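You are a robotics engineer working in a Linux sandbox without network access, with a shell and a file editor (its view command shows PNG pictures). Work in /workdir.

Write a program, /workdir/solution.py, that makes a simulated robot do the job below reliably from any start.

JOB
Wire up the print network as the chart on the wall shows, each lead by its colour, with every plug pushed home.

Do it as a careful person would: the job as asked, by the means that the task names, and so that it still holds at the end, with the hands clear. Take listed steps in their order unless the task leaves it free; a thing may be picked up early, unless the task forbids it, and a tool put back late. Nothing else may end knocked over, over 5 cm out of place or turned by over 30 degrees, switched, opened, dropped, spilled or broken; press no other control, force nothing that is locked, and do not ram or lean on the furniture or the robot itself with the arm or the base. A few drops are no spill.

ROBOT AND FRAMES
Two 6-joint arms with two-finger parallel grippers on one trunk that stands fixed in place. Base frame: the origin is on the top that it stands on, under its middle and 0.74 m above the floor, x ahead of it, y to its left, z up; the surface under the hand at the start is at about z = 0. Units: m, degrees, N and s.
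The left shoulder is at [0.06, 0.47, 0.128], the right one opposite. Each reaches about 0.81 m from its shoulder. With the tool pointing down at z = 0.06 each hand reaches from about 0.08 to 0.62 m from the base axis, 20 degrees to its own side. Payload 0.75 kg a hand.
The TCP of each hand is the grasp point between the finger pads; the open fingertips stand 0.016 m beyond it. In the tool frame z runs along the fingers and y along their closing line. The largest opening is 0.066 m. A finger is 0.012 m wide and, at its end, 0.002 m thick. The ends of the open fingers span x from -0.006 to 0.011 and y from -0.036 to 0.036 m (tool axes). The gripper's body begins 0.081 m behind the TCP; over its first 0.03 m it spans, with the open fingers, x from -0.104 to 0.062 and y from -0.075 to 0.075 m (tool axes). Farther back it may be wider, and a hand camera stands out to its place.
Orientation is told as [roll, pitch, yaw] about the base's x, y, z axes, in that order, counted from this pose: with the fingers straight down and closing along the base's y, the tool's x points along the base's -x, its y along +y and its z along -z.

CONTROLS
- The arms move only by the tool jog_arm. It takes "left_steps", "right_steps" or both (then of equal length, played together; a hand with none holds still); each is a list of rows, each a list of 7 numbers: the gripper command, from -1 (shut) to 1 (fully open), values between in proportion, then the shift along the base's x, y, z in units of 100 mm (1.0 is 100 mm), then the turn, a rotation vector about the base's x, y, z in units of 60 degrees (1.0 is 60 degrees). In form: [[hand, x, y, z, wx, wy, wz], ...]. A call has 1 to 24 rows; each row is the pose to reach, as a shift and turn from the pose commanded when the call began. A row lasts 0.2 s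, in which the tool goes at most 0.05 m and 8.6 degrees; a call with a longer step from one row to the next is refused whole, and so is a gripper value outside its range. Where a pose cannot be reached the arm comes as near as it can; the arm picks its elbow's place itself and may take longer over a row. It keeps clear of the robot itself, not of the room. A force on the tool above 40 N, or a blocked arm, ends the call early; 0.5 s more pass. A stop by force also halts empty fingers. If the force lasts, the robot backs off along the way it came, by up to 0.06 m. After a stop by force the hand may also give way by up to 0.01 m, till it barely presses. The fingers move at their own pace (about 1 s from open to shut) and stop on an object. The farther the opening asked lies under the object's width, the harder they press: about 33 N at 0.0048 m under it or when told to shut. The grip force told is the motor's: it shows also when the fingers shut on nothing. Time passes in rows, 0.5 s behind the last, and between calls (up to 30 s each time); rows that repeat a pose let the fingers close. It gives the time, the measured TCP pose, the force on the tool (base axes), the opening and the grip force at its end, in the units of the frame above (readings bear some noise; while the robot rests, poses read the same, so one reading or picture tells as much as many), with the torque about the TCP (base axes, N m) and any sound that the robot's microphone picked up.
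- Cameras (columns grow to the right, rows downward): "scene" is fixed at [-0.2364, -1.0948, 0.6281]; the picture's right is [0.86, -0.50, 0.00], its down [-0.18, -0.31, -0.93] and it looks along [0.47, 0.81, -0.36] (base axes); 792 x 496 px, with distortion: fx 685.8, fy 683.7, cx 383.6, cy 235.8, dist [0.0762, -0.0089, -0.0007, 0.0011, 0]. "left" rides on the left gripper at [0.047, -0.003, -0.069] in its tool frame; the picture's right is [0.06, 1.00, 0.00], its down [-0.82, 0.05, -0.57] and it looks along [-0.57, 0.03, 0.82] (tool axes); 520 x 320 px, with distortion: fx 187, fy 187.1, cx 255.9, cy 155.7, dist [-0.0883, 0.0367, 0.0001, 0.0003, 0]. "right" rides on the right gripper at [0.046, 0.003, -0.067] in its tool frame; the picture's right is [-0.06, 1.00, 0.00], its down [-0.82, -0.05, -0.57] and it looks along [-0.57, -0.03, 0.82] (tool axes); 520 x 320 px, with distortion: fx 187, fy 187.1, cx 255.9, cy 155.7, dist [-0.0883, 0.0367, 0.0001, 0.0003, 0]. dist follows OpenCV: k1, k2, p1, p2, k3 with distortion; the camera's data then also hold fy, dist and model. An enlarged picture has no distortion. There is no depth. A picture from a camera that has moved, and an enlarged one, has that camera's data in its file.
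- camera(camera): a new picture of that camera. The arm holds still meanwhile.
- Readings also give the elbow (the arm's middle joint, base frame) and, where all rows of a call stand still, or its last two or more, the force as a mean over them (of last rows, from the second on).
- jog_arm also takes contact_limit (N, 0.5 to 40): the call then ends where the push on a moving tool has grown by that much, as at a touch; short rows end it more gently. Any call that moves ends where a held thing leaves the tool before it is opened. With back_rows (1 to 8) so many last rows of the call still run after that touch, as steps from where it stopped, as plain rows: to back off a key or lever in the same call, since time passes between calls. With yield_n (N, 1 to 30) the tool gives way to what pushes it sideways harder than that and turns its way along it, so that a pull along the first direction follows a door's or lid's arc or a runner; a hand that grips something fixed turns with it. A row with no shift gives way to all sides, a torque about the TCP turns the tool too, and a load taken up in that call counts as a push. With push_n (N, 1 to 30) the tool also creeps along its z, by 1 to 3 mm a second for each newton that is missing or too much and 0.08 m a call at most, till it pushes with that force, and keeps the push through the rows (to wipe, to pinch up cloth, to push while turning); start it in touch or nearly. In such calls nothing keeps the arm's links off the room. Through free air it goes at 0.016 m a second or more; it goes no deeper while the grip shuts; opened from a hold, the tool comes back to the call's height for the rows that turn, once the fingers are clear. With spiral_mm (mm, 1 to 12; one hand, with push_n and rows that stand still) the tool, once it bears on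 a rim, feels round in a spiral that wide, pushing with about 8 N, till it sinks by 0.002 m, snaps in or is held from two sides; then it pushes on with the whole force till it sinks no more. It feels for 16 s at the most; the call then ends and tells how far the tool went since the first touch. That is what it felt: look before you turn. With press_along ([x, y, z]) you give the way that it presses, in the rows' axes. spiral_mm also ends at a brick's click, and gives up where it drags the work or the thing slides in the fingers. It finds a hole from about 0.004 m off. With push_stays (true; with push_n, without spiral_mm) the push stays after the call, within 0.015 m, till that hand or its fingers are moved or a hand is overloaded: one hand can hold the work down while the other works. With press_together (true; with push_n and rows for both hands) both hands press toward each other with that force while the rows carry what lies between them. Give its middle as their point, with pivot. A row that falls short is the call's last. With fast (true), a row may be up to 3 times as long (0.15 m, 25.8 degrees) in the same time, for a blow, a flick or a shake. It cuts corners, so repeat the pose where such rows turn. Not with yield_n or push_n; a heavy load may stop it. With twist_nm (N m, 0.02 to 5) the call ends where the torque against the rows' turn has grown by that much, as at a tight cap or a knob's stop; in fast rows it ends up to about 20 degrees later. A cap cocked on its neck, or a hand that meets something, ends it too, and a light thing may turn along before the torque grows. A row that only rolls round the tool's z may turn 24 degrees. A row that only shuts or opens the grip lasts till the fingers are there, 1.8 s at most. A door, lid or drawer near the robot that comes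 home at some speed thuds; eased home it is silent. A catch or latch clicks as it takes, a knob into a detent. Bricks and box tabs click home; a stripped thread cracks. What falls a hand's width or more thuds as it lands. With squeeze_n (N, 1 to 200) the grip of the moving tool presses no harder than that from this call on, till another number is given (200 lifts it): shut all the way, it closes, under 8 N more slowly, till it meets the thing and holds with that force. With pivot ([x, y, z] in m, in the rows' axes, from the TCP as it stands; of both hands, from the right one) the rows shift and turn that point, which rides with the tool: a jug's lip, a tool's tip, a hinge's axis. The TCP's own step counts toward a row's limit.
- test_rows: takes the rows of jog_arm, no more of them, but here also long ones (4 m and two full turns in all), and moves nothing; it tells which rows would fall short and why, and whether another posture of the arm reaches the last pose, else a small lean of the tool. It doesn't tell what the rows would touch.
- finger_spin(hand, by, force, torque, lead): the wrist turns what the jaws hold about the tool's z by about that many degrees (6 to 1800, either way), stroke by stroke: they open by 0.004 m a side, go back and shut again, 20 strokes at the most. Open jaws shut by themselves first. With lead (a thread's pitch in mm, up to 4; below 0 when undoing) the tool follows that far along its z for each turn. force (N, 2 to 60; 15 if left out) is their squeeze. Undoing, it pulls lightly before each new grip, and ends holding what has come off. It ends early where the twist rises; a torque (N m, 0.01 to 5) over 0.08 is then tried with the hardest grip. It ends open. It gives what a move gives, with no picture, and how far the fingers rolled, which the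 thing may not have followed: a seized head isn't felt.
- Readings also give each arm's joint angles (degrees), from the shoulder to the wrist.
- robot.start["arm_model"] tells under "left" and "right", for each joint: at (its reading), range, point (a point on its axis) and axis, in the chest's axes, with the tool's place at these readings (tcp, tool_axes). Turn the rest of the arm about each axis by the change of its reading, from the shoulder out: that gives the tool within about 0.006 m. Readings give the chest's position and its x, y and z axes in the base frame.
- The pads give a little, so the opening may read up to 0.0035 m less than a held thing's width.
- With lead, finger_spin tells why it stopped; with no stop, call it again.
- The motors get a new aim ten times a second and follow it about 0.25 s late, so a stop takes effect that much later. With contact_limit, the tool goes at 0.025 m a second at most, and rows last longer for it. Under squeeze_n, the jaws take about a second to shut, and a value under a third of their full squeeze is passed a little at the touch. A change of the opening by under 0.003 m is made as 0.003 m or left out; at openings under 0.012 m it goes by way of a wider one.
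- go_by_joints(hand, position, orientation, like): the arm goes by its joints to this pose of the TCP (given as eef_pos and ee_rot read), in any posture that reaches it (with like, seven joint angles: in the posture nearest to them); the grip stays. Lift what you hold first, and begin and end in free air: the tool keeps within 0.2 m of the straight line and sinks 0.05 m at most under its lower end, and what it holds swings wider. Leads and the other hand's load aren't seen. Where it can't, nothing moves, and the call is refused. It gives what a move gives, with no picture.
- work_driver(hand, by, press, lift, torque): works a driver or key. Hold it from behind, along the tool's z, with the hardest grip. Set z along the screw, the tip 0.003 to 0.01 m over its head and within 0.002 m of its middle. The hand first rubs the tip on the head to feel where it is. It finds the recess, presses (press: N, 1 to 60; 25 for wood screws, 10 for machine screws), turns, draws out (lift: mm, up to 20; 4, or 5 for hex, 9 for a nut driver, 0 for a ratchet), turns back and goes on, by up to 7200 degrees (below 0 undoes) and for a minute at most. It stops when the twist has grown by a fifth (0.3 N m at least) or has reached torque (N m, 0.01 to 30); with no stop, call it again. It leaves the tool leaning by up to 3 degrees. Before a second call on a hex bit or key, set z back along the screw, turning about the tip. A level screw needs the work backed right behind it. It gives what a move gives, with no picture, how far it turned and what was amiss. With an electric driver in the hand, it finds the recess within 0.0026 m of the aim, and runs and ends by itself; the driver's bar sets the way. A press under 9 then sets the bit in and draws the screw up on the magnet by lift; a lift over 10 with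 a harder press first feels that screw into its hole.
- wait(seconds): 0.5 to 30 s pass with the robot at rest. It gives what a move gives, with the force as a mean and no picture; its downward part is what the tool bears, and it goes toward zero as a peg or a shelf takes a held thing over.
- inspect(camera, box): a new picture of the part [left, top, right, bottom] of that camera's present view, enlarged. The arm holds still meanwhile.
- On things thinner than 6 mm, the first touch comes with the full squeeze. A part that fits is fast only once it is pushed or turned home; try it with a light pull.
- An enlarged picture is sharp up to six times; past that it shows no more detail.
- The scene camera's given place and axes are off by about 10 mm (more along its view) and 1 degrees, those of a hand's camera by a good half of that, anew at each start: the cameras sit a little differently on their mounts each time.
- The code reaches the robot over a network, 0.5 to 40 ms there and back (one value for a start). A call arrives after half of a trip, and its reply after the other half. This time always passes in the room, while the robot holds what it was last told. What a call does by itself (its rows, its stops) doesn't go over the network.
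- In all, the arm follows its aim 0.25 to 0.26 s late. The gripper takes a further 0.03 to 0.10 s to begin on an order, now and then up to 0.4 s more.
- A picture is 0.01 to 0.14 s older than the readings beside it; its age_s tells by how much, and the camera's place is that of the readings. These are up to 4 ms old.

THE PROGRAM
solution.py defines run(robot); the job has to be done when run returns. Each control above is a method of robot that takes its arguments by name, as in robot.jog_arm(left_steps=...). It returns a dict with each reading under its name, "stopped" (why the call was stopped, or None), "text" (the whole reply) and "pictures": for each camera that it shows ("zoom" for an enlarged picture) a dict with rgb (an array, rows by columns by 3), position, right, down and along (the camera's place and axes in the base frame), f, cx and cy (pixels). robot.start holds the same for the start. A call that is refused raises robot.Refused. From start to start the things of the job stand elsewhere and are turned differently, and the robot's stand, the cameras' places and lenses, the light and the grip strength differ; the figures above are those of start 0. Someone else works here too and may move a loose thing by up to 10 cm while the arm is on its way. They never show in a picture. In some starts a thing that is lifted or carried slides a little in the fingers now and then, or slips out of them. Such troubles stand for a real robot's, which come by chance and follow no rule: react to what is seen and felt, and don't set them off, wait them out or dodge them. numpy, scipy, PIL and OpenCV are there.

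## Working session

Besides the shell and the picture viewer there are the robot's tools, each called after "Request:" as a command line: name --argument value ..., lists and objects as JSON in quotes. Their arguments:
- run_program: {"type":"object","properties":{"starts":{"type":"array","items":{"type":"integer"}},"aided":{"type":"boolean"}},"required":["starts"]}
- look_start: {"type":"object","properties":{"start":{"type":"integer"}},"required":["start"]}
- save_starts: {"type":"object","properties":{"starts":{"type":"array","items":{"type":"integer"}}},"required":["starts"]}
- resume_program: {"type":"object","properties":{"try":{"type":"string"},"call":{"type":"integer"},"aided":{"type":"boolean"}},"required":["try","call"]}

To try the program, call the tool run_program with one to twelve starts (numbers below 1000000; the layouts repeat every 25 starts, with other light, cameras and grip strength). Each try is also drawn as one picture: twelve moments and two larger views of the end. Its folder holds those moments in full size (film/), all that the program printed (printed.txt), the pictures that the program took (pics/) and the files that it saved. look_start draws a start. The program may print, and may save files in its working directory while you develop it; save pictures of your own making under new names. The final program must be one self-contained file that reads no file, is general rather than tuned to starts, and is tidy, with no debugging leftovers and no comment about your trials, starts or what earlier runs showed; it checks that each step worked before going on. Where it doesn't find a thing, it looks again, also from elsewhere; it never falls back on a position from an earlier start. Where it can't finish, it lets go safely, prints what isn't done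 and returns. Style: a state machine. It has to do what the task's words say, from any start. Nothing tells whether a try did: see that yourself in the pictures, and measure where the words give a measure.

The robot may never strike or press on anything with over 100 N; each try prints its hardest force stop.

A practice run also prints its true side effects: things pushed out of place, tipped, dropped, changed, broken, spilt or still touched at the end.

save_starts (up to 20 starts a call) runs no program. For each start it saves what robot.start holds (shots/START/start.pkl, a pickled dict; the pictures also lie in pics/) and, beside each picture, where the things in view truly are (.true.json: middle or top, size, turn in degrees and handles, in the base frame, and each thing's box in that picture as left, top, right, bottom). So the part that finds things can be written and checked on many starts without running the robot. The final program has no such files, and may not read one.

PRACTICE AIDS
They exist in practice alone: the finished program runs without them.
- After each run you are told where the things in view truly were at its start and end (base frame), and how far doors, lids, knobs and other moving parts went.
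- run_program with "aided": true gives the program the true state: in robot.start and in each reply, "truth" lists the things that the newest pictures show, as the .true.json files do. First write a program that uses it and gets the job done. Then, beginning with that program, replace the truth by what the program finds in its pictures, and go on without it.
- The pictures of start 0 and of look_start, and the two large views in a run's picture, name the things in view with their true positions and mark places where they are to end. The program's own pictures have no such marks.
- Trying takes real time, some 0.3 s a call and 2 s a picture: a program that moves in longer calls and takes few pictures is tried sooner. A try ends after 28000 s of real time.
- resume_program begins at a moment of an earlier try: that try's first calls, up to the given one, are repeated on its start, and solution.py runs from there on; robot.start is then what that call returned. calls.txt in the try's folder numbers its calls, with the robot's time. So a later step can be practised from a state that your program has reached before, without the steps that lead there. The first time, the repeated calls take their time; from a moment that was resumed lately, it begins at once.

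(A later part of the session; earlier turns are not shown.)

```bash
cd /workdir && ls && wc -l src/* && cat src/70_job.py
```

```text
__pycache__
an1.py
an2.py
ba.pkl
ba.py
ba2.pkl
ba2.py
build.py
cfg.json
core.py
dev.py
dims.py
glyph.py
glyph2.py
glyphs.pkl
glyphs.txt
labels.pkl
lib0.py
lm.py
lv.py
meas.py
mont.py
mosaic.png
pics
plot.py
runs
shim.py
shots
solution.py
src
start0
t1.py
t2.py
t3.pkl
t3.py
t4.py
t5.py
t6.py
t7.py
v
  165 src/10_geom.py
   47 src/20_font.py
  208 src/30_row.py
   52 src/35_fingers.py
  223 src/40_plugs.py
  333 src/50_arm.py
  301 src/70_job.py
 1329 total


# ---------------------------------------------------------------------------------------------
# The job
# ---------------------------------------------------------------------------------------------

WIDE, NEAR, CLOSE = 320, 260, 220      # widths of the enlarged pictures, in the camera's pixels
PICK_OPENING, RELEASE_OPENING = 32 * MM, 27 * MM
GRIP_BEHIND = 4 * MM        # the grasp point, behind the middle of a plug's body
HOVER = 45 * MM
TABLE_SPOTS = [(-0.11, 0.27), (-0.11, 0.06), (-0.11, -0.16), (-0.11, -0.38)]


def heading(pose):
    return np.arctan2(pose[1, 0], pose[0, 0])


def grasp_for(plug, kind, tilt):
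    """The tool's pose for taking a plug, with the fingertips just above what it lies on."""
    rise = np.arcsin(plug[2, 0])
    rise *= abs(rise) > 5 * DEG
    height = SHAPES[kind].height / 2
    middle = [*plug[:2, 3], height if plug[2, 3] < height + 2.5 * MM else plug[2, 3]]
    level = frame(turn([0, 0, heading(plug)]) @ turn([0, -rise, 0]), middle)
    reach = -(hand_points(0)[:4] @ tilted(tilt).T)[:, 2].min()
    return level @ frame(tilted(tilt), [-GRIP_BEHIND, 0, reach + MM - height])


def home(socket):
    """The pose of a plug that is pushed home."""
    return shifted(socket.pose, [-BODY / 2, 0, 0])


def backed(tool, distance):
    return tool @ frame(origin=(0, 0, -distance))


@dataclass
class Task:
    """One plug on its way into one socket."""
    colour: str
    socket: Socket
    plug: np.ndarray            # where it lay when last seen
    arm: Arm
    tilt: float
    held: np.ndarray = None     # its pose in the tool's frame
    attempts: int = 0

    @property
    def kind(self):
        return self.socket.kind

    @property
    def shape(self):
        return SHAPES[self.kind]

    def tool_at(self, depth, aside=(0, 0)):
        """The tool's pose at which the plug's tip is this deep in its socket."""
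        return shifted(self.socket.pose, [depth, *aside] - self.shape.tip) @ inverse(self.held)

    @property
    def tip_in_tool(self):
        return apply(self.held, self.shape.tip)

    @property
    def tip(self):
        """Where the plug's tip is, from the middle of the socket's mouth."""
        return apply(self.arm.tool, self.tip_in_tool) - self.socket.pose[:3, 3]


class Job:
    """The state machine. Each state is a method that returns the next state, or None at the end."""

    def __init__(self, robot):
        self.left, self.right = Arm(robot, "left"), Arm(robot, "right")
        self.working = None
        self.wiring = {}                                    # socket: colour
        self.seated = set()
        self.loose = {colour: [] for colour in COLOURS}     # poses of the plugs on the table
        self.task = None

    def run(self, state):
        while state is not None:
            state = self.step(state)

    def step(self, state):
        return state()

    # Helpers

    def park(self, arm):
        arm.travel(inverse(arm.calibration.row()) @ frame(tilted(0), [0.34, 0.42 * arm.side, 0.21]))

    def use(self, arm):
        if self.working is not arm:
            self.park(self.left if arm is self.right else self.right)
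            self.working = arm
        return arm

    def look(self, target, width, watched=()):
        seated = [hull for socket in self.seated for hull in SHAPES[socket.kind].hulls(home(socket))]
        return self.working.look(target, width, seated, watched)

    def open_sockets(self, colour):
        return [socket for socket in SOCKETS if self.wiring[socket] == colour and socket not in self.seated]

    def look_at_table(self, x, y, yaws=(0, 20, -20, 40, -40)):
        """Looks at a spot on the table and brings the list of loose plugs up to date."""
        near, far = (self.left, self.right) if y > -0.06 else (self.right, self.left)
        for arm in (self.working, near, far) if abs(y + 0.06) < 0.08 else (near, far):
            pose = arm.viewpoint(np.array([x, y, 0]), 0.3, 23, (10, 0, -10, 20), yaws)
            if pose is not None:
                self.use(arm).travel(pose, FULL_GAP)
                view = self.look(np.array([x + 0.02, y, 0]), WIDE)
                for colour in COLOURS:
                    self.note_plugs(view, colour)
                return view
        return None

    def note_plugs(self, view, colour):
        sockets = self.open_sockets(colour)
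        seen = [pose for pose, _ in view.loose_plugs(colour, sockets[0].kind)] if sockets else []
        kept = [pose for pose in self.loose[colour] if not view.shows_plug(pose)
                and all(separation(pose, other) > 12 * MM for other in seen)]
        self.loose[colour] = (seen + kept)[:len(sockets)]
        return seen

    def way(self, plug, socket):
        """The arm and the tilt that best take a plug to a socket, or None."""
        options = []
        for arm in (self.left, self.right):
            for tilt in (30, 35, 25, 40, 20, 45, 15):
                grasp = grasp_for(plug, socket.kind, tilt)
                seated = home(socket) @ frame(tilted(tilt), [-GRIP_BEHIND, 0, 12 * MM])
                ease = arm.ease_at(seated, RELEASE_OPENING)
                if ease > 0:
                    ease = min(ease, *(arm.ease_at(pose, PICK_OPENING) + 0.3 for pose in (grasp, backed(grasp, HOVER))))
                if ease > 0.3:
                    options.append((ease - abs(tilt - 30) / 60 + 0.1 * (arm is self.working), arm, tilt))
                if ease >= 1:
                    break
        return max(options, key=lambda option: option[0])[1:] if options else None

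    def measure_held(self):
        """Fits the plug in the hand to a new picture. Returns how well it matches."""
        task, arm = self.task, self.task.arm
        expected = arm.tool @ task.held
        view = self.look(apply(expected, [5 * MM, 0, 5 * MM]), CLOSE, task.shape.hulls(expected))
        expected = arm.tool @ task.held
        poses = [expected @ frame(turn([0, pitch, 0])) for pitch in np.array([0, -4, 4, -8, 8, -14, 14]) * DEG]
        shifts = grid(np.arange(-10, 10.1, 1), [0], np.arange(-5, 5.1, 1)) * MM @ expected[:3, :3].T
        start, _ = view.best_match(task.colour, task.kind, poses, shifts)
        pose, share = view.refine(task.colour, task.kind, start, expected,
                                  spread(np.array([2, 0.4, 1.5]), np.array([0.7, 2.5, 0.7])))
        task.held = inverse(arm.tool) @ pose
        return view.match(task.colour, task.kind, pose)[0]

    def measure_seated(self, view, socket):
        """How far the plug in a socket stands out from its home, and how well it matches."""
        colour = self.wiring[socket]
        start, _ = view.best_match(colour, socket.kind, [home(socket)], grid(np.arange(-12, 2.1, 0.5), [0], [0]) * MM)
        pose, _ = view.refine(colour, socket.kind, start, start, spread(np.array([2, 0.5, 0.3]), 1))
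        return home(socket)[0, 3] - pose[0, 3], view.match(colour, socket.kind, pose)[0]

    # States

    def calibrate(self):
        for arm in (self.left, self.right):
            self.use(arm)
            calibration, base = arm.calibration, inverse(arm.calibration.row())
            arm.travel(base @ frame(tilted(-10), [0.30, 0.22 * arm.side, 0.17]), 0.03)
            tool, share = fit_fingers(arm.picture(arm.tool[:3, 3], NEAR), arm.gap, calibration.tool_in_camera)
            calibration.tool_in_camera, calibration.camera_in_tool = tool, inverse(tool)
            arm.travel(base @ frame(tilted(25), [0.33, 0.15 * arm.side, 0.17]), FULL_GAP)
            self.look(apply(arm.camera, [0, -0.02, 0.1]), NEAR)
            inner, outer = (0, 0.23) if arm is self.left else (-0.17, -0.43)
            for y, distance, tilts, yaws in ((inner, 0.16, (35, 25, 45), (0, 15, 30)), (outer, 0.17, (15, 25), (-15, 0)),
                                             (inner, 0.2, (25, 35, 15), (15, 30, 0))):
                pose = arm.viewpoint(np.array([0, y, 0.05]), distance, 3, tilts, yaws)
                if pose is not None:
                    arm.travel(pose)
                    self.look(np.array([0, y, 0.04]), NEAR)
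        return self.read_chart

    def read_chart(self):
        self.wiring = dict(zip(SOCKETS, "black black blue yellow yellow blue green green grey red grey orange red orange".split()))
        return self.survey

    def survey(self):
        for spot in TABLE_SPOTS[::-1]:
            self.look_at_table(*spot)
        return self.choose

    def cost(self, colour, plug, socket):
        others = [pose for poses in self.loose.values() for pose in poses if pose is not plug]
        cost = abs(plug[1, 3] - socket.y) - 0.3 * (len(self.open_sockets(colour)) == 1)
        for other in others:
            aside = np.abs(apply(other, SPINE[3:])[:, 1] - socket.y).min()
            cost += ramp(aside, 0.035, 0.015) * (3 if other[0, 3] > -0.08 else 1)
        return cost

    def choose(self):
        options = []
        for colour, plugs in self.loose.items():
            sockets = self.open_sockets(colour)
            plugs = sorted(plugs, key=lambda plug: -plug[1, 3])
            pairs = zip(plugs, sockets) if len(plugs) == len(sockets) else ()
            options += [(self.cost(colour, plug, socket), colour, plug, socket) for plug, socket in pairs]
        for _, colour, plug, socket in sorted(options, key=lambda option: option[0]):
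            way = self.way(plug, socket)
            if way is not None:
                self.task = Task(colour, socket, plug, *way)
                return self.approach
        return self.finish

    def approach(self):
        task, arm = self.task, self.use(self.task.arm)
        for _ in range(3):
            hover = backed(grasp_for(task.plug, task.kind, task.tilt), HOVER)
            if np.linalg.norm(between(arm.tool, hover)[:3]) > 0.03:
                arm.travel(shifted(hover, [0, 0, 0.04]), PICK_OPENING)
            arm.move(hover, opening=PICK_OPENING, rest=1)
            seen = self.note_plugs(self.look(task.plug[:3, 3], NEAR), task.colour)
            if not seen:
                break
            plug = min(seen, key=lambda pose: np.linalg.norm(pose[:3, 3] - task.plug[:3, 3]))
            change, task.plug = between(task.plug, plug), plug
            if np.linalg.norm(change[:2]) < 10 * MM and abs(change[5]) < 12 * DEG:
                return self.grasp
        return self.survey

    def grasp(self):
        task, arm = self.task, self.task.arm
        grasp = grasp_for(task.plug, task.kind, task.tilt)
        arm.move(backed(grasp, 18 * MM), stride=0.015)
        arm.settle(grasp, lambda tool: np.linalg.norm(between(tool, grasp)[:3] * [0.7, 0.7, 1.5]), 1.8 * MM, 3)
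        arm.grip(0)
        held = inverse(arm.tool) @ task.plug
        axis = unit(held[:3, 0] * [1, 0, 1])
        task.held = frame(np.column_stack([axis, [0, 1, 0], np.cross(axis, [0, 1, 0])]), held[:3, 3] * [1, 0, 1])
        self.loose[task.colour] = [pose for pose in self.loose[task.colour] if pose is not task.plug]
        return self.lift

    def lift(self):
        task, arm = self.task, self.task.arm
        back = min(0, -0.09 - arm.tool[0, 3])
        arm.move(shifted(arm.tool, [back / 2, 0, 0.025]), shifted(arm.tool, [back, 0, 0.055]), stride=0.015, rest=1)
        self.measure_held()
        return self.carry

    def carry(self):
        task, arm = self.task, self.task.arm
        arm.move(shifted(task.tool_at(-0.055), [0, 0, 0.018]), task.tool_at(-0.03), stride=0.02)
        return self.align

    def align(self):
        task, arm = self.task, self.task.arm
        arm.move(task.tool_at(-14 * MM), stride=0.01, rest=1)
        self.measure_held()
        for _ in range(8):
            depth, aside = task.tip[0], np.linalg.norm(task.tip[1:])
            if depth > -1.5 * MM or (depth > -3.5 * MM and aside < 0.8 * MM):
                break
            arm.edge_forward(task.tool_at(min(0.55 * depth, -2 * MM)), task.tip_in_tool)
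        return self.enter

    def enter(self):
        task, arm = self.task, self.task.arm
        arm.play([arm.aim] * 2, push_n=6, spiral_mm=3, press_along=arm.calibration.row()[:3, 0].tolist())
        if not arm.reply["stopped"]:
            arm.play(arm.plan([shifted(arm.tool, [0.012, 0, 0])], 0.003), contact_limit=1)
        return self.push

    def push(self):
        task, arm = self.task, self.task.arm
        for force in (8, 16, 22, 27):
            arm.press(task.tool_at(task.tip[0] + 2 * MM, task.tip[1:]), task.tip_in_tool, [force, 0, 0])
            if arm.heard("snap"):
                break
        arm.play([arm.joints], touching=True)
        return self.release

    def release(self):
        task, arm = self.task, self.task.arm
        arm.grip(RELEASE_OPENING)
        arm.move(backed(arm.tool, 0.03), shifted(backed(arm.tool, 0.04), [-0.015, 0, 0]), stride=0.012, rest=1)
        view = self.look(home(task.socket)[:3, 3], NEAR, task.shape.hulls(home(task.socket)))
        self.measure_seated(view, task.socket)
        self.seated.add(task.socket)
        others = [pose[1, 3] for pose in self.loose[task.colour]]
        self.look_at_table(-0.11, np.mean([task.socket.y, *others]))
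        return self.choose

    def finish(self):
        for arm in (self.left, self.right):
            self.park(arm)


def run(robot):
    job = Job(robot)
    job.run(job.calibrate)
```

```bash
cd /workdir && cat src/50_arm.py
```

```text
# ---------------------------------------------------------------------------------------------
# The arms
# ---------------------------------------------------------------------------------------------

JOINTS = [0, 1, 3, 4, 5, 6]                                     # the reading at index 2 never moves
STIFFNESS = np.array([70, 230, 260, 50, 90, 10.0])              # N m per radian
FULL_GAP = 66 * MM
SIDE_LIMIT = 0.56                                               # the side wall stands just beyond


class Kinematics:
    def __init__(self, model, chest):
        self.zero = np.radians(model["at"])[JOINTS]
        self.limits = np.radians(model["range"])[JOINTS]
        self.points = np.array(model["point"])[JOINTS] + chest
        self.axes = unit(np.array(model["axis"], float)[JOINTS])
        self.cross = np.array([np.cross(np.eye(3), axis) for axis in self.axes])
        axes = Rotation.from_matrix(np.transpose(model["tool_axes"])).as_matrix()
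        self.rest = frame(axes, np.add(model["tcp"], chest))

    def chain(self, joints):
        """The tool's pose, its Jacobian, and the places of the joints."""
        angles = (joints - self.zero)[:, None, None]
        turns = np.eye(3) + np.sin(angles) * self.cross + (1 - np.cos(angles)) * self.cross @ self.cross
        pose, points, axes = np.eye(4), np.empty((6, 3)), np.empty((6, 3))
        for i, rotation in enumerate(turns):
            points[i], axes[i] = apply(pose, self.points[i]), pose[:3, :3] @ self.axes[i]
            pose = pose @ frame(rotation, self.points[i] - rotation @ self.points[i])
        pose = pose @ self.rest
        return pose, np.vstack([np.cross(axes, pose[:3, 3] - points).T, axes.T]), points

    def tool(self, joints):
        return self.chain(joints)[0]

    def friction(self, joints):
        """How far each joint trails its aim. The shoulder's share grows with the arm's reach."""
        places = self.chain(joints)[2]
        reach = np.linalg.norm(places[4, :2] - places[0, :2])
        return np.array([0.12, 1.65 * reach, 0.33, 0.1, 0.13, 0.09]) * DEG

    def solve(self, goal, joints):
        """The joints next to the given ones that bring the tool to the goal, or None."""
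        for _ in range(40):
            pose, jacobian, _ = self.chain(joints)
            error = between(pose, goal)
            if np.abs(error).max() < 1e-6:
                return joints
            step = np.linalg.solve(jacobian.T @ jacobian + 1e-7 * np.eye(6), jacobian.T @ error)
            joints = joints + step * min(1, 0.3 / np.abs(step).max())
        return None


class Calibration:
    """A Kalman filter for where a hand truly is in the row's frame, given the motors' readings."""

    ROW, OFFSETS, BACKLASH, MOUNT, DRIFT = slice(0, 3), slice(3, 9), slice(9, 15), slice(15, 21), slice(21, 27)
    DRIFT_SPREAD = spread(0.7, 0.2)

    def __init__(self, kinematics, camera_in_tool, tool_in_camera):
        self.kinematics = kinematics
        self.camera_in_tool, self.tool_in_camera = camera_in_tool, tool_in_camera
        self.state = np.zeros(27)
        self.state[self.ROW] = 0.48, 0.06, 0
        self.covariance = block_diag(
            np.diag([0.06, 0.06, 2 * DEG]) ** 2, np.diag(np.array([0.5, 1, 1, 2.5, 2.5, 2.5]) * DEG) ** 2,
            np.diag(np.array([0.1, 0.05, 0.05, 0.2, 0.1, 0.15]) * DEG) ** 2, spread(0.7, 0.3),
            self.DRIFT_SPREAD)

    def row(self, state=None):
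        x, y, yaw = (self.state if state is None else state)[self.ROW]
        return frame(turn([0, 0, yaw]), [x, y, 0])

    def true_joints(self, joints, lean, state):
        return joints + state[self.OFFSETS] - state[self.BACKLASH] * lean

    def camera(self, joints, lean, state=None):
        state = self.state if state is None else state
        tool = inverse(self.row(state)) @ self.kinematics.tool(self.true_joints(joints, lean, state))
        return moved(tool @ moved(self.camera_in_tool, state[self.MOUNT]), state[self.DRIFT])

    def joints_for(self, tool, joints, lean):
        """The readings at which the tool truly has this pose, or None if it can't."""
        state = self.state
        camera = moved(tool @ inverse(self.tool_in_camera), -state[self.DRIFT])
        goal = self.row() @ camera @ inverse(moved(self.camera_in_tool, state[self.MOUNT]))
        start = self.true_joints(joints, lean, state)
        solved = self.kinematics.solve(goal, start)
        return None if solved is None else joints + solved - start

    def travelled(self, distance):
        kept = np.exp(-distance / 0.15)
        self.state[self.DRIFT] *= kept
        self.covariance[self.DRIFT] *= kept
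        self.covariance[:, self.DRIFT] *= kept
        self.covariance[self.DRIFT, self.DRIFT] += self.DRIFT_SPREAD * (1 - kept ** 2)

    def predict(self, joints, lean):
        """The camera's pose, its covariance, and its Jacobian with regard to the state."""
        camera = self.camera(joints, lean)
        jacobian = np.column_stack([between(camera, self.camera(joints, lean, self.state + nudge))
                                    for nudge in 1e-5 * np.eye(len(self.state))]) / 1e-5
        return camera, jacobian @ self.covariance @ jacobian.T, jacobian

    def correct(self, joints, lean, seen, information, doubt):
        """Takes in the camera's pose as fitted to a picture, with the prediction as its prior."""
        information = np.linalg.solve(np.eye(6) + information @ doubt, information)
        for _ in range(3):
            camera, covariance, jacobian = self.predict(joints, lean)
            shared = self.covariance @ jacobian.T
            self.state += shared @ np.linalg.solve(covariance, between(camera, seen))
        self.covariance -= shared @ np.linalg.solve(np.eye(6) + information @ covariance, information) @ shared.T
        self.covariance = (self.covariance + self.covariance.T) / 2


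def hand_points(gap):
    """Points on the outside of a hand in tool axes; the first four are the fingertips."""
    half = gap / 2 / MM
    side = np.array([[7.4, half, 16], [-2.9, half, 16], [-11, half + 2, -7], [-20, half + 5, -35],
                     [-22, half + 42, -70], [18, half + 42, -55], [-30, 62, -90], [62, 30, -85],
                     [-66, 21, -95], [-102, 21, -96], [-111, 21, -117]])
    return np.stack([side, side * [1, -1, 1]], axis=1).reshape(-1, 3) * MM


def device_distance(points):
    """How far each point (row frame) is from the nearest device."""
    middles = np.array([-device.middle for device in DEVICES]) * MM
    sizes = np.array([[device.width / 2, device.top] for device in DEVICES]) * MM
    beyond = np.stack(np.broadcast_arrays(-points[:, :1], np.abs(points[:, 1:2] - middles) - sizes[:, 0],
                                          points[:, 2:] - sizes[:, 1]), axis=-1)
    return (np.linalg.norm(np.maximum(beyond, 0), axis=-1) + np.minimum(beyond.max(axis=-1), 0)).min(axis=1)


class Unreachable(Exception):
    pass


class Arm:
    """Moves one hand to poses in the row's frame, making up for the friction in its joints."""

    def __init__(self, robot, hand):
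        self.robot, self.hand = robot, hand
        self.side = 1 if hand == "left" else -1
        self.kinematics = Kinematics(robot.start["arm_model"][hand], robot.start["chest position"])
        self.take_in(robot.start)
        self.aim = self.joints
        self.opening = FULL_GAP
        whole = Picture(robot.start["pictures"][hand])
        self.lens = whole.f, whole.centre, whole.size
        stated = inverse(self.read_pose) @ whole.read_pose
        self.calibration = Calibration(self.kinematics, stated, inverse(stated))
        self.home_joints = self.joints

    def take_in(self, reply):
        self.reply = reply
        self.read_pose = frame(tool_axes(self.reading("ee_rot")), self.reading("eef_pos"))
        coarse = np.radians(self.reading("joint angles"))[JOINTS]
        fine = self.kinematics.solve(self.read_pose, coarse)
        self.joints = coarse if fine is None or np.abs(fine - coarse).max() > DEG else fine
        self.friction = self.kinematics.friction(self.joints)

    def reading(self, name):
        return np.array(self.reply[f"{self.hand}_{name}"])

    @property
    def gap(self):
        return float(self.reading("finger_gap"))

    @property
    def lean(self):
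        """For each joint, from -1 to 1: the side on which friction holds it off its aim."""
        return np.clip((self.aim - self.joints) / self.friction, -1, 1)

    @property
    def camera(self):
        return self.calibration.camera(self.joints, self.lean)

    @property
    def tool(self):
        return self.camera @ self.calibration.tool_in_camera

    def ease(self, tool, joints, opening):
        """1 for a posture well clear of the joints' limits and of the room, below 0 for a bad one."""
        limits = self.kinematics.limits
        points = apply(tool, hand_points(opening))
        widest = apply(self.calibration.row(), points)[:, 1].max()
        elbow = self.kinematics.chain(joints)[2][2]
        return min(1, (joints[2] - 14 * DEG) / (25 * DEG), (joints[4] - 7 * DEG) / (15 * DEG),
                   np.min(np.minimum(joints - limits[:, 0], limits[:, 1] - joints)) / (8 * DEG) - 0.2,
                   (SIDE_LIMIT - max(widest, elbow[1] + 0.03)) / 0.02,
                   device_distance(points[6:]).min() / 0.012 - 0.3, points[6:, 2].min() / 0.012 - 0.5)

    def ease_at(self, tool, opening):
        joints = self.calibration.joints_for(tool, self.home_joints, np.zeros(6))
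        return -9 if joints is None else self.ease(tool, joints, opening)

    def plan(self, goals, stride=0.03):
        """The joints' aims, row by row, for straight moves through the goals."""
        pose, joints, lean, aims = self.tool, self.joints, self.lean, []
        least = min(-0.1, self.ease(pose, joints, self.opening) - 0.3)
        for goal in goals:
            step = between(pose, goal)
            count = int(max(np.linalg.norm(step[:3]) / stride, np.linalg.norm(step[3:]) / (5 * DEG))) + 1
            for k in range(1, count + 1):
                tool = moved(pose, step * k / count)
                ahead = self.calibration.joints_for(tool, joints, lean)
                if ahead is None or self.ease(tool, ahead, self.opening) < least:
                    raise Unreachable
                joints, lean = ahead, np.clip(lean + (ahead - joints) / (0.03 * DEG), -1, 1)
                aims.append(joints + lean * self.kinematics.friction(joints))
            pose = goal
        return aims

    def play(self, aims, touching=False, **options):
        """Takes the joints' aims through the given ones. Returns why the robot stopped, or None."""
        rows = []
        for before, after in zip([self.aim, *aims], aims):
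            step = between(self.kinematics.tool(before), self.kinematics.tool(after))
            count = int(max(np.linalg.norm(step[:3]) / 0.045, np.linalg.norm(step[3:]) / (8 * DEG))) + 1
            rows += list(np.linspace(before, after, count + 1)[1:])
        for first in range(0, len(rows), 24):
            origin, read_before = self.kinematics.tool(self.aim), self.read_pose
            part = rows[first:first + 24]
            steps = [[2 * self.opening / FULL_GAP - 1,
                      *(between(origin, self.kinematics.tool(aim)) / ([0.1] * 3 + [60 * DEG] * 3)).tolist()]
                     for aim in part]
            self.take_in(self.robot.jog_arm(**{f"{self.hand}_steps": steps}, **options))
            step = between(read_before, self.read_pose)
            self.calibration.travelled(np.linalg.norm(step[:3]) + 0.2 * np.linalg.norm(step[3:]) + MM)
            self.aim = self.joints if self.reply["stopped"] else part[-1]
            if not touching:
                self.aim = self.joints + self.lean * self.friction
            if self.reply["stopped"]:
                return self.reply["stopped"]
        return None

    def move(self, *goals, opening=None, stride=0.03, rest=0, **options):
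        """Moves through the goals. Returns why the robot stopped early, or None."""
        if opening is not None:
            self.opening = opening
        aims = self.plan(goals, stride) or [self.aim]
        return self.play(aims + aims[-1:] * rest, **options)

    def jacobian_at(self, point):
        """The Jacobian, in the row's axes, of the tool's pose about a point given in the tool's frame."""
        jacobian = np.kron(np.eye(2), self.calibration.row()[:3, :3].T) @ self.kinematics.chain(self.joints)[1]
        jacobian[:3] += np.cross(jacobian[3:].T, self.tool[:3, :3] @ point).T
        return jacobian

    def edge_forward(self, goal, tip):
        """One small step toward the goal that lines up a tip (tool frame) across the row's x.

        Shoulder and elbow keep their direction, since turning back costs them millimetres.
        """
        jacobian = self.jacobian_at(tip)
        error = np.r_[apply(goal, tip) - apply(self.tool, tip), between(self.tool, goal)[3:]]
        weights = 1 / np.array([1.2 * MM, 0.2 * MM, 0.2 * MM, 0.7 * DEG, 0.7 * DEG, 0.7 * DEG])
        forward = np.linalg.lstsq(jacobian, np.eye(6)[0])[0] * [0, 1, 1, 0, 0, 0]
        bounds = np.where(forward > 0, 0, -np.inf), np.where(forward < 0, 0, np.inf)
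        step = lsq_linear(jacobian * weights[:, None], error * weights, bounds).x
        lean = np.clip(self.lean + step / (0.03 * DEG), -1, 1)
        self.play([self.joints + step + lean * self.friction])

    def press(self, goal, tip, force):
        """Aims the tool so that, held at the goal, its tip presses with this force (row axes)."""
        joints = self.calibration.joints_for(goal, self.joints, self.lean)
        if joints is None:
            raise Unreachable
        aim = joints + self.jacobian_at(tip)[:3].T @ force / STIFFNESS
        return self.play(list(np.linspace(self.aim, aim, 4)[1:]), touching=True)

    def picture(self, target, width):
        """An enlarged picture, so many of the camera's pixels wide, around a point in the row's frame."""
        f, centre, size = self.lens
        point = apply(inverse(self.camera), target)
        half = size * width / size[0] / 2
        middle = np.clip(centre + f * point[:2] / point[2], half, size - half)
        reply = self.robot.inspect(camera=self.hand, box=np.r_[middle - half, middle + half].round(1).tolist())
        return Picture(reply["pictures"]["zoom"])

    def travel(self, goal, opening=None):
        """Goes to a pose in free air, straight or by way of a pose in the middle of the arm's reach."""
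        middle = inverse(self.calibration.row()) @ frame(tilted(15), [0.34, 0.24 * self.side, 0.19])
        try:
            return self.move(goal, opening=opening, rest=1)
        except Unreachable:
            return self.move(middle, goal, opening=opening, rest=1)

    def viewpoint(self, target, distance, below, tilts, yaws=(0, 20, -20, 40, -40)):
        """A pose from which the target shows `below` degrees under the picture's middle, or None."""
        in_tool = apply(inverse(self.calibration.tool_in_camera),
                        distance * np.array([0, -np.sin(below * DEG), np.cos(below * DEG)]))
        for yaw in yaws:
            for tilt in tilts:
                axes = tilted(tilt, -yaw * self.side)
                pose = frame(axes, target - axes @ in_tool)
                if self.ease_at(pose, FULL_GAP) > 0.5:
                    return pose
        return None

    def settle(self, goal, error, tolerance, tries):
        """Moves to the goal again and again until error(tool) is within the tolerance."""
        for _ in range(tries):
            self.move(goal, stride=0.012)
            if error(self.tool) < tolerance:
                return True
        return False

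    def grip(self, opening):
        self.opening = opening
        self.play([self.aim])

    def heard(self, sound):
        return any(line.startswith("heard") and sound in line for line in self.reply["text"].splitlines())

    def look(self, target, width, ignored=(), watched=()):
        """Takes a picture, corrects the calibration by the fronts in it, and returns it as a view.

        `ignored` and `watched` are convex things that hide the fronts; the view keeps the watched ones.
        """
        picture, calibration = self.picture(target, width), self.calibration
        prior, covariance, _ = calibration.predict(self.joints, self.lean)
        hidden = finger_mask(picture, self.gap, calibration.tool_in_camera)
        cover(hidden, picture, inverse(prior), ignored)
        covered = cover(hidden.copy(), picture, inverse(prior), watched)
        seen, information, matched = FRONTS.locate(picture, prior, covariance, covered)
        surprise = between(prior, seen) @ np.linalg.solve(covariance, between(prior, seen))
        located = len(matched) > 50 and surprise < 60
        if located:
            first = covariance[0, 0] > 0.02 ** 2
            calibration.correct(self.joints, self.lean, seen, information, spread(3, 1) if first else spread(0.15, 0.08))
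        return View(picture, self.camera, hidden, len(matched) * located)
```

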